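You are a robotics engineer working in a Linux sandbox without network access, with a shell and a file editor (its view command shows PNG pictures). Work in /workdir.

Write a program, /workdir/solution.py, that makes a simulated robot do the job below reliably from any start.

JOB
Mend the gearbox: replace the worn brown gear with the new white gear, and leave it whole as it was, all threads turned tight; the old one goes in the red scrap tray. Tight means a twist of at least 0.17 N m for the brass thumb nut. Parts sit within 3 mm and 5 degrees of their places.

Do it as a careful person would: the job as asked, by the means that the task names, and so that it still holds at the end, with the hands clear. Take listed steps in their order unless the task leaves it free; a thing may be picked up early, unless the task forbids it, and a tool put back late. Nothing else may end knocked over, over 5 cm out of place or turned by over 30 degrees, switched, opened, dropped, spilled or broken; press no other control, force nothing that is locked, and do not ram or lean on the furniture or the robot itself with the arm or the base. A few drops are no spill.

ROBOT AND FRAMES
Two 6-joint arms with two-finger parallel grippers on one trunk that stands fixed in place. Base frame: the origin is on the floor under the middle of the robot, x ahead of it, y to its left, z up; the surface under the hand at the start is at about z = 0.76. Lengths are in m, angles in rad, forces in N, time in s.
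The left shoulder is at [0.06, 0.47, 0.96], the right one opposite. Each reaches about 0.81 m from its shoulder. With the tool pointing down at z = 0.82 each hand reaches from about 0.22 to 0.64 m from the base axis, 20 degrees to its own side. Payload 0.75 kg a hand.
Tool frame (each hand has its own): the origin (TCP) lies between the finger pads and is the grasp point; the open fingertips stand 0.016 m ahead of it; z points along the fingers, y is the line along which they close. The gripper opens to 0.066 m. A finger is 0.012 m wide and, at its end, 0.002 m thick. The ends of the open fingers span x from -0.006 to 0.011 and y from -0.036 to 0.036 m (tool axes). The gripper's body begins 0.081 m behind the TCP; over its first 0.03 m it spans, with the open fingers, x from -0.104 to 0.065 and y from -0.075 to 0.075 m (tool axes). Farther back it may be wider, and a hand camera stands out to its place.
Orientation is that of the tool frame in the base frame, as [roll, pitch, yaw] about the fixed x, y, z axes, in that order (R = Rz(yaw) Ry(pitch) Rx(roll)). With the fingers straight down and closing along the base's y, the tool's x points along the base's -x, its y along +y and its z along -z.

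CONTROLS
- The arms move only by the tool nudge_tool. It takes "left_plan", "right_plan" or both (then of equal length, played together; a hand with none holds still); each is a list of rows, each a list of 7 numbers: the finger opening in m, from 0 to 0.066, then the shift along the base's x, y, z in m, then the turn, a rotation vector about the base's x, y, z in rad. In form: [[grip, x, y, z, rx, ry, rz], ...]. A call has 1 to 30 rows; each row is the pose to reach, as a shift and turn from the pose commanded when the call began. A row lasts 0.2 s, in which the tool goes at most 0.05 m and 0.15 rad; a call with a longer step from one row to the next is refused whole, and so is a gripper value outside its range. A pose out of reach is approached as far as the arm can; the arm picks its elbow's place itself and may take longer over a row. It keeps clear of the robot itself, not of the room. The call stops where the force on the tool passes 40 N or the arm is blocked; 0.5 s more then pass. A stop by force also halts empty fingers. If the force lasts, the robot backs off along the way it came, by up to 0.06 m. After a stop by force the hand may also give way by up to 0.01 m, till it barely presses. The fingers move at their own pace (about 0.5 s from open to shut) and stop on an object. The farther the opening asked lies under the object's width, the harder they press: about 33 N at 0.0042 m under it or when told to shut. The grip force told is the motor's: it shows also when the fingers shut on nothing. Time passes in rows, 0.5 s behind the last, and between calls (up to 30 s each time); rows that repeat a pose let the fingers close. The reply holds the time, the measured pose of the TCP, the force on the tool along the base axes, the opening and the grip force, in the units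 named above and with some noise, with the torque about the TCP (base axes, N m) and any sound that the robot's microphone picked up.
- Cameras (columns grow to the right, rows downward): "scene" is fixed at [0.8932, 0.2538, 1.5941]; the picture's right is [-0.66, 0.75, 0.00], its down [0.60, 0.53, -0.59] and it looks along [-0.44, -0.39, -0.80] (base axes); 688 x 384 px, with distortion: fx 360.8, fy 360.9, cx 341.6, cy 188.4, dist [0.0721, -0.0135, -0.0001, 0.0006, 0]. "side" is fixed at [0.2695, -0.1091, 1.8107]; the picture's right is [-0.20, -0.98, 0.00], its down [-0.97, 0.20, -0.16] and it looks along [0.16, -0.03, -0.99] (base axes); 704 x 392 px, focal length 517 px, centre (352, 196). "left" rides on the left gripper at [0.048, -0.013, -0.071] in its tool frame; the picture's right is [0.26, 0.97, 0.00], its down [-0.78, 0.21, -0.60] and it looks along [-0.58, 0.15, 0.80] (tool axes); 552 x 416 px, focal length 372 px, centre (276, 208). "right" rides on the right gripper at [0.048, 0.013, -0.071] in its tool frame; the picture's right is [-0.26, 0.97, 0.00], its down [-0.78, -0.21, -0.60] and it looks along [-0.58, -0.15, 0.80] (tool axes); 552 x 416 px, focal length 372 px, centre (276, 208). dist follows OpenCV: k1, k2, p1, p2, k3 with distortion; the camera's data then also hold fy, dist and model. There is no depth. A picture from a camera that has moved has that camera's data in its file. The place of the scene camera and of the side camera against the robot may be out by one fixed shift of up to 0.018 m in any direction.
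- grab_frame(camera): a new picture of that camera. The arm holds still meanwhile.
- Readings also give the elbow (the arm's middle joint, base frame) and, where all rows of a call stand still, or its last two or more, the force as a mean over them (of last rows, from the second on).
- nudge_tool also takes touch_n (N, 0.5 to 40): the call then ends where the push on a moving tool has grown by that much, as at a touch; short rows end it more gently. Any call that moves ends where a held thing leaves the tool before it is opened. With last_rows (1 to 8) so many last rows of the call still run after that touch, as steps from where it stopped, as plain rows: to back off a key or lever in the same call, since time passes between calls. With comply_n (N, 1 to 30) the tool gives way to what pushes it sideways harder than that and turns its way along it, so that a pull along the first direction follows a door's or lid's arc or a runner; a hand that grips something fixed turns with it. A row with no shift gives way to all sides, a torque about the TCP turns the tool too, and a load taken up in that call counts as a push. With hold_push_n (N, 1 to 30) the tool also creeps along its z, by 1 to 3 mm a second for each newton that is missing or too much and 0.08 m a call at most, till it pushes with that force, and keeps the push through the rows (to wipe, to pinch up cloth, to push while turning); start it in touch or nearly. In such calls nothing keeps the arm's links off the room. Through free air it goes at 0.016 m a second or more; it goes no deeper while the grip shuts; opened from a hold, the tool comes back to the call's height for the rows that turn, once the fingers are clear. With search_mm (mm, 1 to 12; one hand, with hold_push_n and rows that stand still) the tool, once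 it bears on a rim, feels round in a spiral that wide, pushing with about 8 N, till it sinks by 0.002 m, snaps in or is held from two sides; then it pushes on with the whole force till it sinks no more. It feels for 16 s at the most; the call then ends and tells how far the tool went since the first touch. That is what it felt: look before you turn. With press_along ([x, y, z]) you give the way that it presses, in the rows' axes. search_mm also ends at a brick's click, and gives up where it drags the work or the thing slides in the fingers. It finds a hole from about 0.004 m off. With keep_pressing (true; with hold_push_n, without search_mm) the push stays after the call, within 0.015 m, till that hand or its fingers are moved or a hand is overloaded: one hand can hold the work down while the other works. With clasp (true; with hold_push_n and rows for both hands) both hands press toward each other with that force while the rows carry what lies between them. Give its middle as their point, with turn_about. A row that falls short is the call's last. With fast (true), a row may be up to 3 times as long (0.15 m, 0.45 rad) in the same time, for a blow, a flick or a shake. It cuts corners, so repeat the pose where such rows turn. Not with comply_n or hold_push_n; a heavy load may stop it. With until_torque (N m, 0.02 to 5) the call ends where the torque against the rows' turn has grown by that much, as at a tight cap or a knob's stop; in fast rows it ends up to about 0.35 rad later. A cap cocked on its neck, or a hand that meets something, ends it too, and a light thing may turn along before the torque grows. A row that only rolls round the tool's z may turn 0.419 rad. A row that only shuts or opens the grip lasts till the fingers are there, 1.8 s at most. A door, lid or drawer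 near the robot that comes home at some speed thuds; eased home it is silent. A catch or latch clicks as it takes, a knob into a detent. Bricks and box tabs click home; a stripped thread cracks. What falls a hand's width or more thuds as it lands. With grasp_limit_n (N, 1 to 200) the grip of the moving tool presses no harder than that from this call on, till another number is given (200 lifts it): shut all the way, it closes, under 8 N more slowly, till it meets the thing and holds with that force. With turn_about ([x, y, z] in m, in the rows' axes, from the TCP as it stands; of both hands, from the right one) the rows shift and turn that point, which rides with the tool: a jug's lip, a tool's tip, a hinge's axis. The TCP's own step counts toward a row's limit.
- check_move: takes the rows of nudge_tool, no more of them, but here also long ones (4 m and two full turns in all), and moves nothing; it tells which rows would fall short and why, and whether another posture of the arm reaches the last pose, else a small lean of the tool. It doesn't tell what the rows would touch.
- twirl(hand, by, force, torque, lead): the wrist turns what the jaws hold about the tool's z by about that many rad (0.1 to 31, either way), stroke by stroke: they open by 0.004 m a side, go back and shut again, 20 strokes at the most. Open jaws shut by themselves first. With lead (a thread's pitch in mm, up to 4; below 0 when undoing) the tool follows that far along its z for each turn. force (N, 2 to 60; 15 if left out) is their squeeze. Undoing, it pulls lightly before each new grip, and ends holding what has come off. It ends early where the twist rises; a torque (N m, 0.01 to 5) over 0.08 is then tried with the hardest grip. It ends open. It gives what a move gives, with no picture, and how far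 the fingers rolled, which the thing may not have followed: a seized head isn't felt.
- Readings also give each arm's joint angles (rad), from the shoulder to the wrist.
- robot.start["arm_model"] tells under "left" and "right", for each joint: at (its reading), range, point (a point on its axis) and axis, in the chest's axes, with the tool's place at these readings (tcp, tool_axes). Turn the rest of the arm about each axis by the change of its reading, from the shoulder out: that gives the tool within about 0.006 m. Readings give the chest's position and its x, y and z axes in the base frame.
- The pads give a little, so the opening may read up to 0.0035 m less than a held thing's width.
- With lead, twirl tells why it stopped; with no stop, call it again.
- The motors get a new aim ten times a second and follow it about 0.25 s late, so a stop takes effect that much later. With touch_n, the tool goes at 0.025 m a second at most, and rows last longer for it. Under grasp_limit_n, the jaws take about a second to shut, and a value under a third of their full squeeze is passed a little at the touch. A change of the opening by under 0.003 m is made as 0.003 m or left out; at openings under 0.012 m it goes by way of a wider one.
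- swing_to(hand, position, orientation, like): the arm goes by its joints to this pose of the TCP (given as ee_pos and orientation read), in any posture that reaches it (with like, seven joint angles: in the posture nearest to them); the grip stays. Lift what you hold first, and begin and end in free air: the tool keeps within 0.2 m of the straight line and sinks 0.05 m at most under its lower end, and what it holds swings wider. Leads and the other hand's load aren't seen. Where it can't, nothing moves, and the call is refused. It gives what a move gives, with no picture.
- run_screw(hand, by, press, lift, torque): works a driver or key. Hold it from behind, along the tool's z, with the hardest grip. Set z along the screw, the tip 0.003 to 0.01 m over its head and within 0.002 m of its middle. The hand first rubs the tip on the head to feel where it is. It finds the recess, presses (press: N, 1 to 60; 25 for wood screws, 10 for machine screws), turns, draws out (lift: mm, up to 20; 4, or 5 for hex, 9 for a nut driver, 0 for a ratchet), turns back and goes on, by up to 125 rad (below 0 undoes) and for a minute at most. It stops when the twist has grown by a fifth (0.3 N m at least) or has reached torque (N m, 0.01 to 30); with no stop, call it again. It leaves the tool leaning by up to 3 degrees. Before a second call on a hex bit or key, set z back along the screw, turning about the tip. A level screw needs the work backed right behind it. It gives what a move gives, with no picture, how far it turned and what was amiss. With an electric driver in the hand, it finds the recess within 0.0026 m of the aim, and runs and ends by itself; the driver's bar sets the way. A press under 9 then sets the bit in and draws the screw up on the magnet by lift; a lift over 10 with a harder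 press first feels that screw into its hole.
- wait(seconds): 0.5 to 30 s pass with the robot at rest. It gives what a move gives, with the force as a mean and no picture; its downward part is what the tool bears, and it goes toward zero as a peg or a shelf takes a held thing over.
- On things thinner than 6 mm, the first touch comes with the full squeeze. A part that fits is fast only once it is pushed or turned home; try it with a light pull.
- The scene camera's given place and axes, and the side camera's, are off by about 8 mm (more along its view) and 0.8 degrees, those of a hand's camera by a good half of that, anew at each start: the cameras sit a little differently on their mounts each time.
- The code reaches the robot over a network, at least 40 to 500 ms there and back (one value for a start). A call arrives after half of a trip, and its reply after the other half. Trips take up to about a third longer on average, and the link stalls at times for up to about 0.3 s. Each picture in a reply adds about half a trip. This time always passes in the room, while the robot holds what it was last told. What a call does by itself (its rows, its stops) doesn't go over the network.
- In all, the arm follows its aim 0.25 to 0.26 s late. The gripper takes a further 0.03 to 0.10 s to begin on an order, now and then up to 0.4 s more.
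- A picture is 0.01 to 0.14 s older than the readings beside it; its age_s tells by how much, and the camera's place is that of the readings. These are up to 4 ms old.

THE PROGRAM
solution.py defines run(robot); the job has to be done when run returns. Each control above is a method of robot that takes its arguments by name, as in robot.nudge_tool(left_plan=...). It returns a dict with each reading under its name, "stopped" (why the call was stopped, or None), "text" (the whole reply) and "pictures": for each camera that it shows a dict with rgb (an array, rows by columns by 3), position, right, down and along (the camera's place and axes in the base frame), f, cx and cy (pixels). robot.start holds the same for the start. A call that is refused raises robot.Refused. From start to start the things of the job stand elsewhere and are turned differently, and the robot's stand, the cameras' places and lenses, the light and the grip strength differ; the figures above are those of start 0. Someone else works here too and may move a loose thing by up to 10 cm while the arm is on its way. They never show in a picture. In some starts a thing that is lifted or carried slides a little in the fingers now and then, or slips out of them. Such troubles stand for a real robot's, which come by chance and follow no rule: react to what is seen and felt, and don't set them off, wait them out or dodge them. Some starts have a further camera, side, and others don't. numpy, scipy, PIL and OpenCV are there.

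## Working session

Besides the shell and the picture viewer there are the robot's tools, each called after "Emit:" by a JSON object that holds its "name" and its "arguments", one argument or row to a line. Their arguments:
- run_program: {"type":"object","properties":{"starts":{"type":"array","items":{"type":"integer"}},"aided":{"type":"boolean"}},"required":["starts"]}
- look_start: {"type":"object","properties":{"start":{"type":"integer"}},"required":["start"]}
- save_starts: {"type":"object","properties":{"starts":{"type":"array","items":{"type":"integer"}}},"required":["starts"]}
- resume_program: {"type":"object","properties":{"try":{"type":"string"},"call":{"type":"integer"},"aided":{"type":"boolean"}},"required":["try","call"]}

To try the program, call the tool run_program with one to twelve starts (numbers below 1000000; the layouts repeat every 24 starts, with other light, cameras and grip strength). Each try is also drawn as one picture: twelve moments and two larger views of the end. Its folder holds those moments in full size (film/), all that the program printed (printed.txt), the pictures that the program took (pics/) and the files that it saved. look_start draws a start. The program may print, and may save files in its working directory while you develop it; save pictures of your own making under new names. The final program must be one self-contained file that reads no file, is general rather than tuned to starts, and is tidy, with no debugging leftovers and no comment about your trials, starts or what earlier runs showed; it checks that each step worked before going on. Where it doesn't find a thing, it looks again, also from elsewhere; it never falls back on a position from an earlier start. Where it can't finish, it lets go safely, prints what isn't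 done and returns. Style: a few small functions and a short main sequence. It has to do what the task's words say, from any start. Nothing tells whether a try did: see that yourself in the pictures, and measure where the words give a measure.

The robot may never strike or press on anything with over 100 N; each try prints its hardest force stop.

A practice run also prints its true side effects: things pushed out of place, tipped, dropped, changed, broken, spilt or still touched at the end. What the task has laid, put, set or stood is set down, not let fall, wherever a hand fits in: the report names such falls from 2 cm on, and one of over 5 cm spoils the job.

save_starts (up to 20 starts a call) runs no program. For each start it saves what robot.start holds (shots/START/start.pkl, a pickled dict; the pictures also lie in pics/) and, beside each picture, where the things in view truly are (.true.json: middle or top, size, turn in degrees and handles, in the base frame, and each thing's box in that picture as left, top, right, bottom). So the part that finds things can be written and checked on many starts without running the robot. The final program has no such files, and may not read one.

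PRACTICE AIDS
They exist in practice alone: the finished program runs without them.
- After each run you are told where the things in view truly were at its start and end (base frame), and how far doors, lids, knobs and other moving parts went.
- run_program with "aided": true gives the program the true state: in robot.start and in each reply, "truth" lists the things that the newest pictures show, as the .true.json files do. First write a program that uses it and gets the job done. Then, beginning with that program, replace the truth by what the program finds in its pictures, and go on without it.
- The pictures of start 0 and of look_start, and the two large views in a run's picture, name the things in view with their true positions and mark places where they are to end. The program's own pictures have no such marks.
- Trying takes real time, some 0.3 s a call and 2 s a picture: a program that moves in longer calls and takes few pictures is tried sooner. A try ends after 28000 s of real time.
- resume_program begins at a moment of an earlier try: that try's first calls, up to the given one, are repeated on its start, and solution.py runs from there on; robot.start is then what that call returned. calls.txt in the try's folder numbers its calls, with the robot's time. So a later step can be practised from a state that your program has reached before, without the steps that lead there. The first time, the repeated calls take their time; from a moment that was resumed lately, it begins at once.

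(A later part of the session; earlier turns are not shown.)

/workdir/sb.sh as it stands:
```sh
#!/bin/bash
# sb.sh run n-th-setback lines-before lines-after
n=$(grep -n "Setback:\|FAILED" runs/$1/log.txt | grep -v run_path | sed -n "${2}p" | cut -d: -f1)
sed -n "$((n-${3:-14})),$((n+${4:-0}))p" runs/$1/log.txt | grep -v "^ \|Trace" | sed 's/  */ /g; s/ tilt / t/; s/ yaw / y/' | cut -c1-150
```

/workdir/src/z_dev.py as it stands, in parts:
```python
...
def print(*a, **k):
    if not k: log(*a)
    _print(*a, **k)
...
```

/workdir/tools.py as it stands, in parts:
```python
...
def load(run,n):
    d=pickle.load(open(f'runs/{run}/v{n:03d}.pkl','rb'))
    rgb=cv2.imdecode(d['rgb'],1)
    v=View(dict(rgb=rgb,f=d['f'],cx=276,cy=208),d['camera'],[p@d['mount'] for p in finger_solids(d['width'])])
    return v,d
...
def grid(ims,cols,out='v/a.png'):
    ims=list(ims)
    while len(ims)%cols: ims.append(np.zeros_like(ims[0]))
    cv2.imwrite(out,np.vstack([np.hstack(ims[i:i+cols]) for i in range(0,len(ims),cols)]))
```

```bash
cd /workdir && for s in 4 6 7; do echo == $s; grep " X " runs/024_start$s/log.txt | sed 's/  */ /g; s/^\[[^]]*\] X//; s/stopped in //; s/right_ee.*fingers rolled//; s/ z\[[^]]*\]//; s/Tread/R/; s/Ttool/T/' | cut -c1-200; done
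```

```text
== 4
 start yaw -87.0
 step R -0.123 T -0.111 roll 0.494 l G [45.2 0.5 26.1] F[10.5 -8.1 4. ] w23.2 -84.0
 step R -0.113 T -0.110 roll 0.429 l G [45.2 0.4 26.2] F[-1.1 1. -0.3] w23.2 -80.0
 step R -0.141 T -0.140 roll 0.368 l G [45.2 0.3 26.1] F[-7.9 8.1 -1. ] w23.2 -77.0
 step R -0.132 T -0.121 roll 0.312 l G [45.3 0.4 26. ] F[ 5.4 -5.9 3.2] w23.2 -74.0
 step R -0.151 T -0.141 roll 0.253 l G [45.3 0.3 26.1] F[ 3.5 -2.4 1.3] w23.2 -70.0
 step R -0.121 T -0.111 roll 0.192 l G [45.4 0.2 26.1] F[ 2.6 -2.3 1.6] w23.2 -67.0
 step R -0.123 T -0.111 roll 0.129 l G [45.4 0.2 26.1] F[ 6.1 -6.4 2.3] w23.2 -63.0
 step R -0.100 T -0.091 roll 0.068 l G [45.5 0.1 26.1] F[ 3. -1.6 2.3] w23.2 -60.0
 loosened yaw 4.0
 loosened yaw 67.0
 until .2 rolled 1.09 R 0.137 T 0.131 roll 0.548 l G [44.4 -0.1 26.8] F[-4.2 4.1 0.1] w23.2 3.0 None
 until .2 rolled 1.09 R 0.128 T 0.139 roll 0.536 l G [43.7 -0.2 27.5] F[ 9.4 -8.5 0.4] w23.2 -61.0 None
 until .2 rolled 0.91 R -0.248 T -0.250 roll 0.356 l G [44.8 -0.4 24.4] F[-1.2 2.3 0.2] w23.2 -102.0 row 19 (left hand): the torque grew by the amount asked; the commanded pose is now the measured one
 until .2 rolled 0.33 R -0.122 T -0.130 roll -0.218 l G [45.6 -0.7 25.5] F[-2.4 3.6 1.1] w23.2 -103.0 row 8 (left hand): the torque grew by the amount asked; the commanded pose is now the measured one
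 until .2 rolled 0.04 R -0.357 T -0.360 roll -0.512 l G [46.4 -0.4 25.6] F[-2.8 3. 0. ] w23.9 -103.0 row 3 (left hand): the torque grew by the amount asked; the commanded pose is now the measured one
 until .2 rolled 0.43 R -0.175 T -0.180 roll -0.126 l G [46.4 0.1 27.4] F[-3.7 3. 0.1] w23.2 -106.0 row 10 (left hand): the torque grew by the amount asked; the commanded pose is now the measured one
 loosened yaw -56.0
 loosened yaw 6.0
 step R 0.161 T 0.161 roll -0.400 l G [46.5 0.3 25.7] F[-4.4 3.6 0.5] w23.2 -3.0
 step R 0.141 T 0.142 roll -0.241 l G [46.5 0.3 25.7] F[-3. 2. -0.4] w23.2 -12.0
 step R 0.131 T 0.132 roll -0.080 l G [46.5 0.3 25.7] F[-3.6 3.3 -0.6] w23.2 -21.0
 step R 0.114 T 0.111 roll 0.078 l G [46.5 0.3 25.7] F[-11.1 9.5 -0.6] w23.2 -30.0
 step R 0.112 T 0.111 roll 0.239 l G [46.5 0.3 25.7] F[-10. 8.3 0.8] w23.2 -40.0
 step R 0.150 T 0.151 roll 0.394 l G [46.5 0.3 25.7] F[-9. 8.7 0.5] w23.2 -48.0
 step R 0.096 T 0.100 roll 0.560 l G [46.5 0.3 25.6] F[-7.8 6.2 0.7] w23.2 -58.0
 step R 0.121 T 0.130 roll 0.719 l G [46.5 0.3 25.6] F[ 0.4 -0.8 -0.5] w23.2 -67.0
 step R 0.138 T 0.149 roll 0.801 l G [46.5 0.3 25.5] F[ 5.1 -6.1 1.4] w23.2 -72.0
 step R 0.174 T 0.171 roll 0.881 l G [46.5 0.3 25.6] F[-6.4 4.8 -0.5] w23.2 -76.0
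 step R 0.129 T 0.140 roll 0.963 l G [46.3 0.6 25.3] F[ 7.7 -7.4 1.8] w23.2 -81.0
 step R 0.173 T 0.171 roll 1.037 l G [46.3 0.5 25.3] F[-5.6 5.1 0. ] w23.2 -85.0
 step R 0.167 T 0.179 roll 1.119 l G [46.3 0.5 25.3] F[ 8.3 -7.4 1.5] w23.2 -90.0
 step R 0.224 T 0.221 roll 1.194 l G [46.3 0.5 25.3] F[-6.6 6.2 -0.5] w23.2 -94.0
 step R 0.283 T 0.289 roll 1.276 l G [46.3 0.6 25.3] F[ 7. -7.5 1.5] w23.2 -99.0
 step R 0.386 T 0.389 roll 1.349 l G [46.2 0.5 25.4] F[-5.3 4. 0.8] w23.2 -102.0
 loosened yaw -55.0
 loosened yaw 7.0
 twirl R 0.046 T 0.040 roll 2.757 l G [50.8 10.9 27.2] F[-9.9 9.1 0.3] w16.7 -99.0 {'stopped': 'the grip shut on nothing', 'fingers rolled': 2.985, 'strokes': 3} force: 0.1|right_joint angles: [-0.192
 twirl R -0.324 T -0.314 roll 1.867 l G [52.8 10.7 21.7] F[ 13.9 -12.5 -1.8] w63.4 -97.0 {'stopped': 'the twist at the wrist rose to the torque asked for', 'fingers rolled': 0.803, 'strokes': 2} es: [
== 6
 start yaw -81.0
 step R -0.169 T -0.174 roll 0.503 r G [46. 0.5 25.4] F[-3.5 -3. -0.9] w23.8 -78.0
 step R -0.210 T -0.216 roll 0.438 r G [46. 0.5 25.4] F[-3.2 -3. 0.2] w23.8 -75.0
 step R -0.168 T -0.174 roll 0.381 r G [46. 0.4 25.4] F[ 8.2 7. -0.6] w23.8 -72.0
 step R -0.198 T -0.206 roll 0.316 r G [46. 0.4 25.4] F[ 9. 8.2 -0.4] w23.8 -68.0
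 step R -0.138 T -0.148 roll 0.255 r G [46. 0.4 25.5] F[ 8. 7.7 -0.3] w23.8 -64.0
 step R -0.158 T -0.168 roll 0.198 r G [46. 0.4 25.6] F[ 7.7 7.4 -0.4] w23.8 -61.0
 step R -0.151 T -0.148 roll 0.135 r G [46. 0.4 25.6] F[ 3.2 2.9 -0.2] w23.8 -58.0
 step R -0.188 T -0.197 roll 0.075 r G [46. 0.4 25.6] F[7.8 8.7 0.3] w23.8 -54.0
 loosened yaw 7.0
 loosened yaw 68.0
 until .2 rolled 1.09 R 0.178 T 0.181 roll 0.554 r G [46.3 -1.4 27.7] F[-10. -8. -2.1] w23.6 5.0 None
 until .2 rolled 1.09 R 0.137 T 0.145 roll 0.536 r G [46. -2.3 22.3] F[ -8.7 -10.2 0.4] w23.2 -61.0 None
 until .2 rolled 0.61 R -0.321 T -0.319 roll 0.051 r G [47. -1.7 22.1] F[-6. -4.4 -0.2] w23.2 -92.0 row 13 (right hand): the torque grew by the amount asked; the commanded pose is now the measured on
 until .2 rolled 0.09 R -0.302 T -0.300 roll -0.453 r G [47.1 -0.3 24.2] F[-6.9 -5.9 -0.8] w23.2 -94.0 row 3 (right hand): the torque grew by the amount asked; the commanded pose is now the measured o
 until .2 rolled 0.10 R -0.271 T -0.271 roll -0.450 r G [46.1 0.1 22.5] F[-7.1 -4.5 0. ] w23.2 -94.0 row 3 (right hand): the torque grew by the amount asked; the commanded pose is now the measured one
 until .2 rolled 0.09 R -0.349 T -0.351 roll -0.443 r G [46.1 0.1 24.8] F[-8.1 -6. -0.1] w23.2 -94.0 row 3 (right hand): the torque grew by the amount asked; the commanded pose is now the measured one
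 loosened yaw -32.0
 loosened yaw 32.0
 step R 0.150 T 0.150 roll -0.389 r G [48.7 -1.5 23.7] F[ 9. 8. -0.5] w23.2 22.0
 step R 0.132 T 0.130 roll -0.228 r G [48.6 -2.1 23.7] F[ 6.6 4.9 -0.3] w23.2 13.0
 step R 0.180 T 0.181 roll -0.066 r G [48.3 -2.6 23.7] F[4.4 3.3 0.1] w23.2 4.0
 step R 0.128 T 0.133 roll 0.086 r G [47.5 -3. 23.9] F[3.3 2.8 0. ] w23.2 -5.0
 step R 0.151 T 0.153 roll 0.250 r G [46.9 -3.2 23.9] F[1.1 0.4 0. ] w23.2 -14.0
 step R 0.206 T 0.217 roll 0.407 r G [46.5 -3.2 23.8] F[ 1. 0. -0.4] w23.2 -23.0
 step R 0.147 T 0.154 roll 0.569 r G [46. -3.2 23.8] F[7.2 6. 0.5] w23.2 -33.0
 step R 0.182 T 0.180 roll 0.735 r G [45.4 -3.6 24.2] F[-7.1 -5.3 -1.8] w23.2 -42.0
 step R 0.166 T 0.176 roll 0.807 r G [45.1 -3.4 24.3] F[-12. -11.8 -3.4] w23.2 -46.0
 step R 0.207 T 0.218 roll 0.887 r G [44.8 -3.5 24.2] F[-2.4 -1.8 -0.8] w23.2 -51.0
 step R 0.200 T 0.207 roll 0.967 r G [44.5 -3.2 24.1] F[-1.2 -0.2 -1.1] w23.2 -55.0
 step R 0.190 T 0.196 roll 1.046 r G [44.3 -3.1 24.1] F[-3.7 -2.2 -0.2] w23.2 -60.0
 step R 0.169 T 0.178 roll 1.126 r G [44. -2.9 24.1] F[-3.4 -1.8 -1.7] w23.2 -64.0
 step R 0.190 T 0.196 roll 1.205 r G [43.8 -3. 24.1] F[-2.5 -2.3 -1.7] w23.2 -69.0
 step R 0.261 T 0.265 roll 1.288 r G [43.6 -2.9 24. ] F[-1.6 -0.4 -0.8] w23.2 -74.0
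 step R 0.202 T 0.205 roll 1.365 r G [43.4 -2.7 24. ] F[7.2 8.2 0.3] w23.2 -78.0
 loosened yaw -16.0
 loosened yaw 47.0
 twirl R 0.088 T 0.094 roll 3.079 r G [45.9 0.4 26.8] F[-5.3 -3.3 -0.3] w23.6 -88.0 {'stopped': 'the arm has no room for the strokes', 'fingers rolled': 2.67, 'strokes': 5} t_finger_force: 12.1|right_
 twirl R 0.219 T 0.227 roll 1.086 r G [48.7 -0.9 17.6] F[-0.8 -2.4 -1.6] w29.2 -92.0 {'stopped': 'the grip shut on nothing', 'fingers rolled': 0.663, 'strokes': 1} inger_force: 15.0|right_joint angles
== 7
 start yaw -93.0
 step R -0.141 T -0.140 roll 0.501 l G [46.1 -0.2 22. ] F[-0.8 1.5 0.3] w23.5 -89.0
 step R -0.144 T -0.130 roll 0.436 l G [46. -0.4 22. ] F[-8.6 8.3 0.2] w23.5 -85.0
 step R -0.176 T -0.170 roll 0.382 l G [46.1 -0.3 22. ] F[ 2.4 -0.6 1.4] w23.2 -82.0
 step R -0.166 T -0.180 roll 0.317 l G [46.1 -0.3 22. ] F[ 3.6 -2.4 0.6] w23.2 -78.0
 step R -0.107 T -0.090 roll 0.256 l G [46.1 -0.4 22. ] F[-4.2 3.9 0.1] w23.2 -75.0
 step R -0.120 T -0.110 roll 0.200 l G [46.1 -0.4 22. ] F[ 2.6 -1.5 -0.4] w23.2 -72.0
 step R -0.118 T -0.100 roll 0.136 l G [46.1 -0.5 22.1] F[-9.4 8.1 -0.1] w23.2 -68.0
 step R -0.141 T -0.160 roll 0.080 l G [46.2 -0.3 22. ] F[15.5 -9.6 1.5] w23.2 -65.0
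 loosened yaw 0.0
 loosened yaw 64.0
 until .2 rolled 1.09 R 0.117 T 0.142 roll 0.537 l G [43.5 -0.5 22.5] F[-14.4 11.2 -0.6] w23.2 -1.0 None
 until .2 rolled 1.10 R 0.157 T 0.152 roll 0.541 l G [46.8 0.2 22.2] F[ 2.3 -2.5 0.5] w23.8 -64.0 None
 until .2 rolled 0.93 R -0.358 T -0.350 roll 0.377 l G [48.4 1.7 23.3] F[-0.9 1.3 -0.3] w23.2 -105.0 row 20 (left hand): the torque grew by the amount asked; the commanded pose is now the measured one
 until .2 rolled 0.05 R -0.251 T -0.240 roll -0.499 l G [46.2 -0.2 23.7] F[-3.4 3.7 -0.7] w23.5 -109.0 row 3 (left hand): the torque grew by the amount asked; the commanded pose is now the measured on
 until .2 rolled 0.03 R -0.270 T -0.290 roll -0.529 l G [46.4 -0. 24.5] F[ 4.9 -3.2 1. ] w23.2 -111.0 row 3 (left hand): the torque grew by the amount asked; the commanded pose is now the measured one
 until .2 rolled 0.04 R -0.308 T -0.300 roll -0.498 l G [46.2 -1.6 23.9] F[0.2 0.7 0.6] w23.2 -111.0 row 3 (left hand): the torque grew by the amount asked; the commanded pose is now the measured one
 loosened yaw -54.0
 loosened yaw 8.0
 step R 0.134 T 0.159 roll -0.389 l G [46.5 0.4 25.8] F[-14.1 10.4 0.2] w23.2 0.0
 step R 0.154 T 0.179 roll -0.229 l G [46.5 0.3 25.8] F[-14.5 10.1 -0.2] w23.2 -9.0
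 step R 0.185 T 0.170 roll -0.068 l G [46.6 0.4 25.8] F[-2.4 1.2 -0.5] w23.2 -19.0
 step R 0.127 T 0.100 roll 0.090 l G [46.7 0.5 25.7] F[ 3.6 -4.1 0.9] w23.2 -28.0
 step R 0.100 T 0.071 roll 0.251 l G [46.7 0.5 25.7] F[ 4.7 -4.5 1.3] w23.2 -37.0
 step R 0.136 T 0.110 roll 0.415 l G [46.7 0.4 25.6] F[ 3.2 -3.9 0.9] w23.2 -46.0
 step R 0.157 T 0.130 roll 0.574 l G [46.7 0.5 25.7] F[-0.6 -1.8 0.8] w23.2 -56.0
 step R 0.130 T 0.110 roll 0.735 l G [46.7 0.4 25.7] F[-3. 1.8 -0.8] w23.2 -65.0
 step R 0.123 T 0.081 roll 0.810 l G [46.7 0.4 25.7] F[ 2.1 -2.9 1.5] w23.2 -69.0
 step R 0.132 T 0.159 roll 0.890 l G [46.6 0.3 25.7] F[-12.1 8.5 0.6] w23.2 -74.0
 step R 0.138 T 0.130 roll 0.972 l G [46.8 0.3 25.6] F[ 0.7 -1.4 0.4] w23.2 -79.0
 step R 0.158 T 0.150 roll 1.054 l G [46.8 0.3 25.6] F[ 0.4 -0.3 -0.4] w23.2 -83.0
 step R 0.160 T 0.140 roll 1.129 l G [46.7 0.4 25.6] F[ 3.5 -4.8 2. ] w23.2 -88.0
 step R 0.145 T 0.130 roll 1.206 l G [46.7 0.4 25.6] F[ 4.2 -3.4 1.1] w23.2 -92.0
 step R 0.236 T 0.210 roll 1.293 l G [46.7 0.4 25.6] F[ 6. -6.6 2.3] w23.2 -97.0
 step R 0.247 T 0.230 roll 1.363 l G [46.8 0.2 25.6] F[ 4.3 -4.1 -0.1] w23.2 -101.0
 loosened yaw -39.0
 loosened yaw 24.0
 twirl R 0.110 T 0.102 roll 3.049 l G [47. 1.6 27. ] F[-3.3 2.4 -0.4] w23.5 -106.0 {'stopped': 'the arm has no room for the strokes', 'fingers rolled': 2.653, 'strokes': 5} _force: 0.0|right_joint ang
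 twirl R -0.016 T -0.010 roll 1.105 l G [48.5 -0.6 28.3] F[-4.5 2.9 -0.8] w38.1 -107.0 {'stopped': 'the twist at the wrist rose to the torque asked for', 'fingers rolled': 0.663, 'strokes': 2} t_joint
```

```bash
cd /workdir && for s in 4 7 10 3 8; do echo == $s; sed -n '/STEP 13/,$p' runs/023_start$s/log.txt | grep -v "^ \|Trace" | grep -B3 -A7 "hold_push_n': 18" | sed 's/  */ /g; s/ tilt / t/; s/ yaw / y/; s/, .press_along[^}]*//' | cut -c1-140 | head -16; done
```

```text
== 4
[763 p210 t1481] line miss [0.5 0.2 1.7] l G [ 9.2 0.7 51.8] z[-0.3 -0. ] F[-1.1 1.3 1.9] w20.2
[764 p210 t1483] line miss [ 0.4 -0.1 4. ] l G [ 9.4 0.5 47.1] z[0.1 0.2] F[ 6.2 -5.3 8.9] w20.2
[765 p210 t1486] SOUND ['heard: snap'] [('heard', 'snap')]
[765 p210 t1486] send {'hold_push_n': 18} l G [ 9.1 0.1 46. ] z[0.7 0.8] F[-2.1 1.9 19.3] w20.2 M[0.29 0.45 0.03] q6 0.82
[766 p210 t1488] grip l G [ 9.3 -0.4 46. ] z[0.8 0.5] F[ 2. -2.1 0. ] w36.2 ff 0.0
[767 p210 t1492] line miss [ 0.2 0.9 -22.1] l G [ 8.4 -0.1 63.8] z[-0.1 -0.2] F[ 0.8 -0.2 -5.3] w36.2
[768 p211 t1492] track box 0.81 at [458. 150.4 842.5] t0.0 y-86.5
[768 p211 t1492] match KNOB 0.79 at [458.6 142.5 861.1] t0.0 y-86.5
[768 p211 t1492] ON PIN knob [-0.05 0.14 18.6 ] 0.79
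[768 p211 t1492] STEP 14 withdraw real 2103 cpu 48
[770 p211 t1498] DONE real 2109
== 7
[673 p179 t1150] line miss [-0.3 0.3 0.8] l G [ 7.2 -0.4 51.4] z[-0.3 0.3] F[ 6.5 -5. 2.1] w20.3
[674 p179 t1152] line miss [-0.1 -0. 4. ] l G [ 7.5 -0.1 47.5] z[0.1 0.7] F[ 8. -6.1 9.4] w20.3
[675 p179 t1154] SOUND ['heard: snap'] [('heard', 'snap')]
[675 p179 t1154] send {'hold_push_n': 18} l G [ 7.2 -0.2 46.1] z[0.6 1.5] F[ 1.6 0.4 20.9] w20.3 M[0.47 0.38 0. ] q6 1.00
[676 p179 t1156] grip l G [ 6.4 -0.9 28.4] z[-0.1 0.6] F[0.6 0.2 2.9] w36.2 ff 0.1
[677 p179 t1159] line miss [ 2.6 -1.8 1.5] l G [ 8.2 1.7 69.8] z[0.1 0.5] F[-0.1 -0.1 -5.5] w36.2
[678 p180 t1159] track box 0.90 at [501.8 168.8 843.1] t0.2 y-91.7
[678 p180 t1159] match KNOB 0.79 at [501.6 161.1 862. ] t0.0 y-91.7
[678 p180 t1159] ON PIN knob [-0.34 0.03 18.85] 0.79
[678 p180 t1159] STEP 14 withdraw real 1732 cpu 41
[680 p180 t1165] DONE real 1738
== 10
[660 p174 t1107] track box 0.69 at [ 464.3 -147.8 842.5] t0.2 y-84.8
[661 p174 t1110] line miss [-0.2 -0.3 1.3] r G [ 8.2 -0.2 55.6] z[-0.1 0. ] F[-0.9 -1.6 3.6] w20.2
[662 p174 t1112] line miss [0.1 0. 3.6] r G [ 7.9 0.2 50.9] z[-0.4 0.2] F[1.7 0.5 4.2] w20.2
[663 p174 t1114] send {'hold_push_n': 18} r G [ 7.8 0.6 49.6] z[-0.9 0.8] F[-2.8 -1.9 19.3] w20.2 M[-0.45 0.35 0.06] q6 -1.00
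[664 p174 t1115] SOUND ['heard: snap'] [('heard', 'snap')]
[664 p174 t1115] grip r G [ 7.6 0.6 34.1] z[-0.5 0.2] F[1.1 1.1 4. ] w36.2 ff 0.0
[665 p174 t1119] line miss [2.7 0.3 3.2] r G [ 7.6 3.4 77.3] z[-0.5 0.9] F[-0.2 0.1 -5.9] w36.2
[666 p175 t1119] track box 0.70 at [ 464.2 -147.4 841.1] t0.1 y-85.4
[666 p175 t1119] match KNOB 0.73 at [ 465.3 -156.1 860.7] t0.0 y-85.4
[666 p175 t1119] ON PIN knob [ 0.75 0.38 19.56] 0.73
[666 p175 t1119] STEP 14 withdraw real 1723 cpu 37
== 3
[799 p210 t1407] track box 0.62 at [459.2 -54.1 841.4] t0.2 y-81.1
[800 p210 t1410] line miss [-0.4 -0.8 3.6] r G [ 9.1 -0.5 57.7] z[-4.7 0.2] F[6.8 5.6 1.9] w20.3
[801 p210 t1412] line miss [-0.6 -1. 4.6] r G [ 9.3 -0.6 51.7] z[-5.1 0.7] F[7.2 7.1 9.4] w20.3
[802 p210 t1415] send {'hold_push_n': 18} r G [ 9.2 -0.7 51.2] z[-5.7 1.4] F[-1.2 -1.3 20.4] w20.3 M[-0.48 0.52 -0.08] q6 -0.96
[803 p210 t1417] line miss [ 9.7 11.7 32.1] r G [-1.6 11.5 79.2] z[-7.7 4.9] F[-13.5 -13.9 -2.9] w20.3
[804 p210 t1420] send {'hold_push_n': 18} r G [-6.3 14. 34. ] z[-8.9 6.2] F[0.7 2.2 5.9] w20.3 M[-0.2 0.09 -0.06] q6 -0.91
[805 p210 t1421] grip r G [-2.1 13. 25.9] z[-8.4 5.6] F[1.9 1.1 3.2] w36.2 ff 0.0
[806 p210 t1425] line miss [4.4 0.8 2.8] r G [-2.2 17.4 68.7] z[-8.3 5.9] F[ 0.5 0.3 -5.1] w36.2
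[807 p211 t1425] track box 0.61 at [460.5 -53.1 841.6] t0.3 y-81.6
[807 p211 t1425] match KNOB 0.08 at [461.4 -60.1 860.9] t0.0 y-81.6
[807 p211 t1425] ON PIN knob [-0.98 -0.12 19.32] 0.08
[807 p211 t1425] Setback: the knob is not in its place
[808 p211 t1426] grip r G [-1.9 16.3 69.4] z[-8.4 5.9] F[ 4.3 5.5 -3.7] w46.2 ff 0.1
== 8
[757 p193 t1615] track box 0.74 at [ 491.8 -137.5 840.4] t0.2 y-84.1
[758 p193 t1618] line miss [-0.3 -1. 0.4] r G [ 9.7 -0.3 49.8] z[ 0.6 -0.2] F[2.2 0.7 3.8] w20.3
[759 p193 t1620] line miss [-0. -0.4 3.9] r G [ 9.1 -0. 46.3] z[ 0.3 -0.2] F[ 0.4 -0.1 6.6] w20.3
[760 p193 t1623] send {'hold_push_n': 18} r G [ 9. -0. 45.9] z[-0.2 0.4] F[-1.4 -0.1 21.5] w20.3 M[-0.34 0.38 0.15] q6 -1.03
[761 p193 t1626] line miss [2.8 2.1 9.4] r G [ 6.9 3. 51.9] z[-0.1 1.4] F[-23.7 -18.2 -8.7] w20.3
[762 p193 t1628] send {'hold_push_n': 18} r G [ 4.3 3.8 51.3] z[-1.3 3.1] F[-8.5 -6.7 21.9] w20.3 M[-0.45 0.89 0.06] q6 -0.97
[763 p193 t1631] line miss [21.9 18.4 46.5] r G [-7.3 23.7 88.9] z[-4.8 7.5] F[-15. -9.8 -3. ] w20.3
[764 p193 t1634] send {'hold_push_n': 18} r G [-9.1 26.5 38.9] z[-5.4 8.5] F[2. 2.8 5.3] w20.3 M[-0.05 0.11 -0.07] q6 -1.08
[765 p193 t1636] grip r G [-10.1 26.4 40. ] z[-5.4 8.6] F[-4.4 -1.9 -1.1] w36.2 ff 0.0
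[766 p193 t1640] line miss [ -2.4 -1.5 -13.2] r G [-8.9 23.8 66.8] z[-4.8 7.2] F[-1.7 -0.7 -4.7] w36.2
[767 p194 t1640] track box 0.66 at [ 501.7 -132.9 840. ] t0.2 y-87.3
[767 p194 t1640] match KNOB 0.12 at [ 502.8 -141.3 856.5] t0.0 y-87.3
[767 p194 t1640] ON PIN knob [ 0.49 0.66 16.49] 0.12
[767 p194 t1640] Setback: the knob is not in its place
[768 p194 t1643] grip r G [-6.3 13.5 68.4] z[-5.2 7.1] F[3. 1.4 0.7] w46.2 ff 0.1
```

```bash
cd /workdir && ./sb.sh 023_start9 3 10 70 | grep -v "fingers" | cut -c1-130
```

```text
[682 p186 t1373] hold [ 1.1 0.18 25.19] t[-0.81 0.19]
[682 p186 t1373] track box 0.72 at [468.7 -64.5 839.1] t0.4 y-84.1
[683 p186 t1376] settle miss [-0.4 -0.6 0.4] r G [46.4 0.3 41.1] z[-0.9 0.7] F[2.3 0.7 3.2] w23.8
[684 p187 t1376] fit NUT 0.73 at [ 473.1 -110.8 855. ] t0.2 y-93.7
[684 p187 t1376] hold [ 1.13 0.18 25.19] t[-0.88 0.18]
[684 p187 t1376] track box 0.60 at [468.5 -64.6 842.2] t0.2 y-84.1
[685 p187 t1381] settle miss [-0.8 0.6 -0.9] r G [45.1 0. 39.8] z[-0.6 0.3] F[2.3 3.2 2.6] w23.8
[686 p188 t1381] fit NUT 0.72 at [ 472.4 -109.7 856.7] t0.4 y-93.8
[686 p188 t1381] hold [ 1.08 0.17 25.28] t[-0.96 0.17]
[686 p188 t1381] track box 0.57 at [468.4 -64.6 842.1] t0.3 y-84.1
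[686 p188 t1381] Setback: the gearbox is not where it was
[687 p188 t1384] line miss [2.4 2. 0.7] r G [43.4 2.6 60.5] z[-0.7 0.6] F[-0.4 0.6 -5.9] w23.8
[688 p188 t1388] line miss [-0.2 0.9 -0.9] r G [42.4 2.5 91.9] z[-0.8 0.6] F[-0.8 -0.7 -5.8] w23.8
[688 p188 t1388] spot thumb nut [320. -89. 760.]
[690 p189 t1390] fit NUT 0.77 at [323.4 -86.9 811.5] t2.0 y-75.3
[690 p189 t1390] hold [ 1.15 0.18 25.27] t[-1.05 0.16]
[691 p189 t1395] line miss [-2.1 -0.5 -0.9] r W [318.5 -89. 785.4] z[0.5 1. ] F[-0.5 -0.7 1.7] w23.8
[692 p189 t1397] send {'hold_push_n': 1, 'press_along': [0, 0, -1]} r W [318.8 -88.9 783.9] z[0.5 1. ] F[ 0. -0.4 2.9] w23.8 M[-0.
[693 p189 t1398] grip r W [317.7 -89.3 783.1] z[0.2 0.9] F[-3.2 -3.8 2.1] w45.6 ff 0.1
[694 p189 t1402] line miss [-0.1 1.7 -1.1] r W [317.5 -88.2 822. ] z[0.4 0.9] F[ 1. -0.7 -5.7] w45.6
[695 p190 t1402] track NUT 0.85 at [318.1 -89.3 756.6] t0.5 y-74.6
[697 p191 t1405] track box 0.83 at [468.1 -64.4 842. ] t0.4 y-83.9
[699 p192 t1408] track box 0.72 at [468.2 -64.4 842.1] t0.3 y-84.1
[699 p192 t1408] match NUT 0.21 at [ 474.1 -110.9 851.4] t0.0 y-84.1
[699 p192 t1408] ON PIN thumb nut [0.93 1.09 9.27] 0.21
[701 p193 t1411] match NUT 0.25 at [428.2 -98.1 759.2] t2.6 y-0.0
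[701 p193 t1411] match NUT 0.18 at [ 431.8 -196.4 765.3] t1.2 y0.0
[701 p193 t1411] match NUT 0.19 at [ 431.6 -162. 763.4] t2.6 y-0.0
[701 p193 t1411] match NUT 0.29 at [413.7 -14.3 760.8] t2.0 y0.0
[701 p193 t1411] match NUT 0.17 at [ 330.9 -192.8 765. ] t0.4 y-0.0
[703 p194 t1414] match NUT 0.14 at [ 445.6 -237.2 762.4] t1.3 y-0.0
[703 p194 t1414] match NUT 0.15 at [426. -59.8 761.6] t1.2 y0.0
[703 p194 t1414] match NUT 0.17 at [ 488.9 -132.4 767.1] t0.9 y0.0
[703 p194 t1414] match NUT 0.35 at [507.1 65. 757.9] t0.8 y-0.0
[703 p194 t1414] match NUT 0.00 at [483.2 128.5 770.5] t0.0 y0.0
[705 p195 t1417] match NUT 0.20 at [ 436.5 -142.2 759.1] t1.0 y-0.0
[705 p195 t1417] match NUT 0.17 at [425.6 -58.1 763.5] t2.3 y0.0
[705 p195 t1417] match NUT 0.25 at [417.9 -9.6 761.7] t3.0 y-0.0
[705 p195 t1417] match NUT 0.14 at [338.2 57.3 766.1] t0.5 y-0.0
[705 p195 t1417] match NUT 0.30 at [502.5 76.3 759.8] t1.8 y0.0
[707 p196 t1420] match NUT 0.15 at [419.5 -62.6 761.6] t0.6 y0.0
[707 p196 t1420] match NUT 0.22 at [216.6 -26.8 763.2] t1.6 y0.0
[707 p196 t1420] match NUT 0.19 at [290.2 189.2 762.2] t3.5 y-0.0
[707 p196 t1420] match NUT 0.23 at [416. 67.4 759.8] t1.1 y-0.0
[707 p196 t1420] match NUT 0.18 at [216.7 38.2 759.5] t2.6 y0.0
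[709 p197 t1422] match NUT 0.26 at [ 422. -144.2 764.4] t1.8 y0.0
[709 p197 t1422] match NUT 0.30 at [300.4 52.1 761.8] t4.5 y-0.1
[709 p197 t1422] match NUT 0.24 at [ 207.9 -145.9 771.6] t0.3 y0.0
[709 p197 t1422] match NUT 0.23 at [196.7 123.4 762.1] t1.4 y-0.0
[709 p197 t1422] match NUT 0.40 at [407.3 -17.2 764.4] t1.0 y-0.0
[711 p198 t1425] match NUT 0.28 at [ 210.4 -191.2 767.4] t2.3 y0.0
[711 p198 t1425] match NUT 0.25 at [ 420.9 -100.8 761.8] t2.2 y-0.0
[711 p198 t1425] match NUT 0.22 at [ 428.6 -170.2 762.9] t0.3 y0.0
[711 p198 t1425] match NUT 0.40 at [ 471.4 -150.2 766.6] t0.9 y0.0
[711 p198 t1425] match NUT 0.22 at [ 356.2 -271.6 766.4] t2.4 y0.0
[713 p199 t1428] match NUT 0.21 at [417.4 -22.2 761.3] t1.4 y0.0
[713 p199 t1428] match NUT 0.19 at [ 441.6 -225.5 762.7] t0.1 y-0.0
[713 p199 t1428] match NUT 0.24 at [423.2 -70.9 759.9] t1.9 y0.0
[713 p199 t1428] match NUT 0.22 at [ 474.2 -120.4 754.3] t0.4 y-0.0
[713 p199 t1428] match NUT 0.28 at [ 351.2 -272.2 764.3] t0.7 y-0.0
[716 p200 t1436] match NUT 0.27 at [433.9 307.3 758.3] t0.8 y-0.0
[716 p200 t1436] match NUT 0.19 at [335.1 289.5 763.2] t0.8 y-0.0
[716 p200 t1436] match NUT 0.38 at [460.3 73. 765.9] t2.2 y-0.0
[716 p200 t1436] match NUT 0.23 at [513.9 291.8 762.9] t0.2 y0.0
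[716 p200 t1436] match NUT 0.43 at [423.5 17.2 765.5] t1.8 y-0.0
[718 p201 t1439] match NUT 0.44 at [632. 151.7 762.5] t3.1 y-0.1
[718 p201 t1439] match NUT 0.46 at [639.1 177.4 767.5] t1.7 y-0.0
[718 p201 t1439] match NUT 0.33 at [523.9 16.2 756.4] t1.7 y0.0
[718 p201 t1439] match NUT 0.40 at [492.5 12.6 763.3] t1.0 y0.0
[718 p201 t1439] match NUT 0.10 at [526.8 -29.8 762.3] t0.3 y-0.0
[721 p202 t1447] match NUT 0.17 at [426.8 -62.7 756.8] t0.6 y0.0
[721 p202 t1447] match NUT 0.16 at [ 427.2 -119.6 765.7] t0.3 y0.0
[721 p202 t1447] match NUT 0.22 at [418.5 -9.2 762.1] t1.7 y0.0
[721 p202 t1447] match NUT 0.09 at [204.6 80.3 759.2] t0.6 y-0.0
[721 p202 t1447] match NUT 0.29 at [493.3 72.5 768.9] t1.0 y0.0
[723 p203 t1450] match NUT 0.20 at [629.9 78.8 760.1] t2.8 y0.0
[723 p203 t1450] match NUT 0.00 at [684.6 13.9 771.5] t0.0 y0.0
[723 p203 t1450] match NUT 0.23 at [618.3 0.4 756.1] t1.4 y0.0
[723 p203 t1450] match NUT 0.16 at [422.6 -10.6 764.5] t0.4 y0.0
[723 p203 t1450] match NUT 0.23 at [427.2 66.8 763.3] t0.5 y-0.0
[726 p204 t1458] match NUT 0.14 at [456.6 125.5 758.9] t0.6 y-0.0
```

```bash
cd /workdir && ./sb.sh 023_start3 1 32 0 | grep -v "fingers" | cut -c1-140
```

```text
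[495 p145 t887] track box 0.81 at [465.5 -54.7 842.8] t0.1 y-83.8
[496 p145 t891] settle miss [-0.3 0.5 2.5] r G [-42.6 -4.1 42.3] z[-8.1 9.1] F[-4.1 -3.5 1.4] w22.7
[497 p146 t891] fit NUT 0.76 at [460.3 -8.4 860.8] t0.1 y-86.1
[497 p146 t891] hold [-0.29 0.37 24.87] t[-12.25 -0.35]
[497 p146 t891] track box 0.79 at [465. -54.6 843. ] t0.1 y-83.8
[498 p146 t894] settle miss [ 1.2 -1.1 -3. ] r G [-40.8 -2.9 36.7] z[-8.1 9.1] F[10. 11.3 5.9] w22.7
[499 p147 t894] fit NUT 0.76 at [461.2 -10. 855.4] t0.2 y-86.1
[499 p147 t894] hold [-0.27 0.37 24.83] t[-12.4 -0.37]
[499 p147 t894] track box 0.81 at [465.4 -54.8 842.9] t0.2 y-83.8
[500 p147 t898] settle miss [-1.8 -0.7 -1.7] r G [-41.5 -5.9 38. ] z[-7.8 9.1] F[2.7 2.4 0.3] w22.7
[501 p148 t898] fit NUT 0.81 at [458.6 -9.8 856.5] t0.6 y-86.1
[501 p148 t898] hold [-0.35 0.36 24.93] t[-12.49 -0.34]
[501 p148 t898] track box 0.77 at [465.1 -54.8 843. ] t0.2 y-83.7
[502 p148 t901] settle miss [0.5 1.1 0.1] r G [-43. -3.5 39.9] z[-8.5 9.4] F[2.2 2.6 0.6] w22.7
[503 p149 t901] fit NUT 0.78 at [460.5 -8. 858.7] t0.2 y-86.1
[503 p149 t901] hold [-0.27 0.39 24.84] t[-12.59 -0.34]
[503 p149 t901] track box 0.81 at [465.2 -54.7 842.7] t0.2 y-83.8
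[504 p149 t904] line miss [-1.2 -0.7 1.8] r G [-41.4 -5.3 31. ] z[-8.1 9.2] F[-0.7 -0.2 4.7] w22.7
[505 p149 t906] grip r G [-40.4 -5.1 29. ] z[-7.8 9.2] F[-6.3 -8.7 0. ] w35.6 ff 0.0
[508 p150 t908] track box 0.78 at [465.3 -54.5 843. ] t0.2 y-83.7
[508 p150 t908] match NUT 0.74 at [459.8 -9.2 848.9] t0.2 y-83.7
[508 p150 t908] ON PIN thumb nut [ 0.35 -0.58 5.94] 0.74
[509 p150 t911] NUT 5.94 [-13.08 10.03 -0.86] [-0.93 2. 1.85]
[510 p150 t914] line miss [12.6 -9.2 0.8] r G [-33.8 9.7 32.3] z[-8. 9.7] F[-0.3 -7.4 1.5] w35.6
[511 p150 t915] NUT 5.94 [-11.32 9.35 -1.34] [0.12 0.35 0.91]
[512 p150 t917] line miss [11.3 -9.1 1.2] r G [-34.1 8.4 32.8] z[-7.9 9.2] F[18.8 14. 3.3] w35.6
[513 p150 t918] NUT 5.94 [-11.25 9.2 -1.35] [-0.06 0.18 1.04]
[514 p150 t920] line miss [10.1 -9.5 1.7] r G [-33.7 7.2 33.2] z[-7.9 8.8] F[ -2.8 -10.6 -3.4] w35.6
[516 p150 t925] line miss [-3.9 1.4 0.9] r G [-35.4 3.6 59. ] z[-7.9 8. ] F[-1. -1.3 -4.2] w35.6
[518 p151 t928] track box 0.69 at [460.5 -53. 836.9] t0.8 y-80.6
[518 p151 t928] match NUT 0.64 at [449.3 -10.3 848. ] t0.1 y-80.6
[518 p151 t928] ON PIN thumb nut [ 2.04 -4.09 11.11] 0.64
[518 p151 t928] Setback: the thumb nut is not on its stud
```

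```bash
cd /workdir && python - <<'E'
from tools import *
ims=[]
for n in (190,193,194,195):
    v,d=load('023_start9',n); ims.append(v.rgb[:,:,::-1]); print(n,[(t['name'][:12],t.get('centre'),t.get('tilt')) for t in d['truth'] if 'nut' in t['name'] or 'knob' in t['name'] or 'worn' in t['name']])
grid(ims,2)
E
```

```text
190 [('brass thumb ', [0.463, -0.018, 0.855], 0), ('brass thumb ', [0.318, -0.086, 0.769], 0), ('pull knob', [0.432, -0.375, 0.773], 0)]
193 [('brass thumb ', [0.463, -0.018, 0.855], 0), ('brass thumb ', [0.318, -0.086, 0.769], 0), ('pull knob', [0.432, -0.375, 0.773], 0)]
194 [('brass thumb ', [0.463, -0.018, 0.855], 0), ('brass thumb ', [0.318, -0.086, 0.769], 0), ('pull knob', [0.432, -0.375, 0.773], 0)]
195 [('brass thumb ', [0.463, -0.018, 0.855], 0), ('brass thumb ', [0.318, -0.086, 0.769], 0), ('pull knob', [0.432, -0.375, 0.773], 0)]
```

View /workdir/v/a.png

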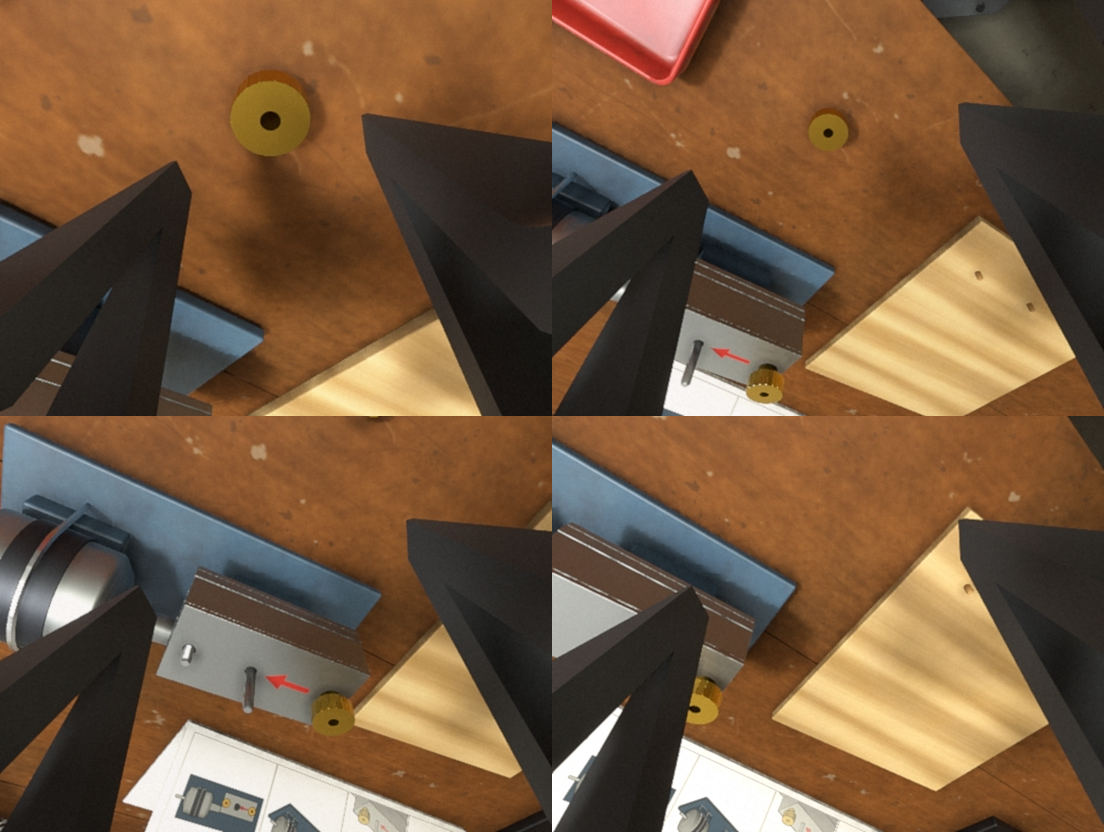

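```bash
cd /workdir && ./sb.sh 023_start4 1 4 75 | grep -v "fingers 0" | cut -c1-130
```

```text
[364 p109 t708] ON PIN collar [ -0.01 0.05 -17.71] 0.82
[364 p109 t708] STEP 10 put_on cover real 1002 cpu 26
[366 p110 t710] track box 0.95 at [459. 150.1 841.9] t0.2 y-87.1
[369 p111 t717] track COVER 0.12 at [377.3 629.7 771.2] t0.1 y31.0
[369 p111 t717] Setback: the cover is not where it was
[370 p111 t718] grip l W [371.5 614.8 834.4] z[-0.7 -0.1] F[0.8 0.3 3.1] w65.7 ff 0.0
[371 p111 t722] line miss [2.1 1.5 0.6] l W [373.6 616.2 874.9] z[-0.3 0. ] F[-0.1 -0.1 -4.8] w65.7
[373 p112 t726] track box 0.88 at [458.6 149.7 841.5] t0.1 y-87.2
[375 p113 t729] track box 0.95 at [459.4 149.7 841.7] t0.1 y-87.2
[375 p113 t729] match COVER 0.41 at [458.1 143.1 843.2] t0.0 y-87.2
[375 p113 t729] ON PIN cover [-1.41 -1.59 1.48] 0.41
[377 p114 t734] match COVER 0.28 at [425. 504. 760.6] t0.8 y-168.4
[377 p114 t734] match COVER 0.47 at [480. 650.3 752.5] t0.6 y-91.1
[377 p114 t734] match COVER 0.47 at [382.6 706.4 753.8] t2.7 y33.4
[377 p114 t734] match COVER 0.63 at [366.8 689.8 763.5] t5.0 y32.1
[379 p115 t738] match COVER 0.48 at [370.7 695.9 756.8] t1.7 y-146.6
[379 p115 t738] match COVER 0.66 at [326.2 665.8 757.2] t0.4 y-146.7
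[379 p115 t738] match COVER 0.28 at [437. 600.2 764.7] t0.6 y-119.8
[379 p115 t738] match COVER 0.49 at [473.1 747. 762.8] t0.9 y-90.7
[379 p115 t738] match COVER 0.22 at [412.2 806.2 768.9] t0.4 y-90.8
[381 p116 t744] track box 0.94 at [459.1 150.2 842. ] t0.1 y-87.1
[382 p116 t746] Setback: it found no way there; nothing moved
[383 p116 t747] grip l G [ 5.6 -5.5 89.9] z[-1. -1.4] F[-8.2 6.8 -3.4] w65.7 ff 0.1
[384 p116 t751] line miss [ 1.9 -1. 2. ] l G [ 6.7 -3.7 131.8] z[-1. -1.3] F[ 0.4 -0.1 -5.3] w65.7
[386 p117 t754] track box 0.88 at [458.8 149.5 841.8] t0.1 y-87.1
[388 p118 t757] track box 0.95 at [459.3 149.7 841.6] t0.1 y-87.1
[388 p118 t757] match COVER 0.53 at [461.7 142.7 846. ] t0.0 y-87.2
[388 p118 t757] ON PIN cover [-0.82 2.01 4.3 ] 0.53
[390 p119 t760] track box 0.90 at [458.6 149.6 841.8] t0.2 y-87.1
[393 p120 t765] track box 0.97 at [459.2 149.7 842. ] t0.2 y-87.2
[394 p120 t768] settle miss [-0.4 0.3 -1.5] l G [ 7.7 -0.4 54.8] z[-0.5 0.1] F[ 2.4 -1.9 3.6] w65.7
[395 p121 t768] track box 0.93 at [459.3 149.8 842.1] t0.0 y-87.3
[396 p121 t771] line miss [-0.4 -0.4 0.5] l G [ 8.4 -0.4 34.8] z[0.1 0.3] F[ 1.1 -2.4 3.1] w65.7
[397 p121 t773] grip l G [ 8. -0.4 32.4] z[0.2 0.4] F[ 3.7 -5.1 5.1] w5.8 ff 32.5
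[397 p121 t773] Setback: the fingers missed the cover
[398 p121 t775] grip l G [ 8.4 -0.7 32.4] z[0.4 0.3] F[-0.4 1.2 -0.4] w35.6 ff 0.0
[399 p121 t778] line miss [ 2. 0.2 -2. ] l G [ 8.4 1.3 70.4] z[-0.2 -0.3] F[ 1.8 -1.5 -4.3] w35.6
[401 p122 t781] track box 0.88 at [458.7 150. 841.8] t0.2 y-87.1
[403 p123 t784] track box 0.97 at [459.2 149.8 841.8] t0.2 y-87.1
[403 p123 t784] match COVER 0.47 at [461.8 142.6 847.1] t0.0 y-87.2
[403 p123 t784] ON PIN cover [-0.73 2.31 5.34] 0.47
[405 p124 t790] match COVER 0.57 at [373. 697.2 755.4] t5.8 y33.8
[405 p124 t790] match COVER 0.34 at [209. 757.5 755.9] t0.3 y89.3
[405 p124 t790] match COVER 0.57 at [366.6 689.6 762.5] t6.0 y31.7
[405 p124 t790] match COVER 0.27 at [411.8 573.1 760.9] t0.5 y88.1
[405 p124 t790] match COVER 0.40 at [479.6 719.5 751.8] t2.7 y89.4
[407 p125 t793] match COVER 0.46 at [370.6 695.3 756.6] t1.1 y-146.7
[407 p125 t793] match COVER 0.97 at [371. 695. 756.9] t0.3 y33.3
[407 p125 t793] match COVER 0.28 at [412.9 630.2 751.9] t1.3 y123.2
[407 p125 t793] match COVER 0.49 at [475.8 732.5 758.6] t0.6 y-89.7
[407 p125 t793] match COVER 0.15 at [415. 828.4 764.7] t0.3 y58.0
[409 p126 t800] track box 0.95 at [458.9 150.1 842. ] t0.1 y-87.1
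[412 p127 t806] track COVER 0.96 at [370.9 695.3 757.3] t0.3 y33.4
[413 p127 t810] settle miss [-0.4 1.6 -0.8] l W [370.5 696.8 808.5] z[ 0.1 -0.2] F[0.5 0.2 2.6] w65.7
[414 p128 t810] track COVER 0.95 at [371.1 695.1 757.4] t0.2 y33.3
[415 p128 t813] settle miss [-0.9 -0.7 1.2] l W [370.2 694.4 810.6] z[-0.1 -0.1] F[2.6 2.2 2.1] w65.7
[416 p129 t813] track COVER 0.96 at [370.8 695.1 757.4] t0.2 y33.2
[417 p129 t816] line miss [-1.1 0.3 -2.3] l W [369.7 695.5 785. ] z[-0.2 0.3] F[ 1.7 -0.1 3.5] w65.7
[418 p129 t818] grip l W [369.8 695.3 784.6] z[-0.2 0.2] F[0. 0.2 3.2] w55.3 ff 33.3
[419 p130 t818] fit COVER 0.81 at [370.7 696. 757.4] t0.1 y33.3
[419 p130 t818] hold [-1.21 -0.07 27.17] t[-0.02 0.13]
[420 p130 t821] line miss [2.2 1.1 1. ] l W [372. 696.4 805.6] z[-0.1 0.1] F[ 0.2 -0.9 -7.8] w55.3
[422 p131 t826] fit COVER 0.73 at [465.1 149.5 912.1] t1.8 y-86.7
[422 p131 t826] hold [-1.14 0.01 27.25] t[-0.07 0.23]
[423 p131 t830] settle miss [-2.4 1.7 -3.5] l G [ 5. -2.4 41.3] z[-0.3 0.1] F[-1.4 1.3 1.7] w55.3
[424 p132 t830] fit COVER 0.73 at [456.9 144. 856. ] t0.4 y-87.7
[424 p132 t830] hold [-1.13 0. 27.25] t[-0.08 0.28]
[425 p132 t834] settle miss [-1.7 -1.3 -0.3] l G [ 8. -1.9 32.4] z[0. 0.3] F[-0.6 0.1 3. ] w55.3
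[426 p133 t834] fit COVER 0.71 at [457.6 140.9 847.2] t0.1 y-87.0
[426 p133 t834] hold [-1.12 0.02 27.29] t[-0.08 0.28]
[427 p133 t837] settle miss [ 1.4 2.9 -1.3] l G [ 4. 1.4 31.5] z[-0.1 0.1] F[-4.3 4.2 -0.1] w55.3
[428 p134 t837] fit COVER 0.69 at [460.6 145.1 846.2] t0.3 y-87.5
[428 p134 t837] hold [-1.12 0.04 27.33] t[-0.1 0.26]
[429 p134 t840] settle miss [0.2 0. 1.8] l G [ 6.8 0. 34.6] z[0.1 0.3] F[-2.8 3.2 0.7] w55.3
[430 p135 t840] fit COVER 0.71 at [459.5 142.1 849.4] t0.0 y-86.9
[430 p135 t840] hold [-1.13 0.03 27.31] t[-0.1 0.28]
[431 p135 t844] line miss [-0.6 0.6 -2.5] l G [ 6.2 -0.7 19.8] z[ 0.1 -0. ] F[ 1.7 -1.7 2.3] w55.3
[432 p135 t847] line miss [-0.8 0.4 2.3] l G [ 6.4 -0.9 -2.4] z[-0.2 0.2] F[0.2 0.3 8.7] w55.3
[433 p135 t849] grip l G [ 6.8 -1.3 -2.5] z[-0.1 0.1] F[ 0.8 -0.8 -0.2] w66.1 ff 0.1
[434 p135 t853] line miss [ 0.4 0.1 -10. ] l G [ 6.7 -0.9 27.6] z[-0.5 -0.4] F[ 3.2 -1.6 -4.8] w66.1
```

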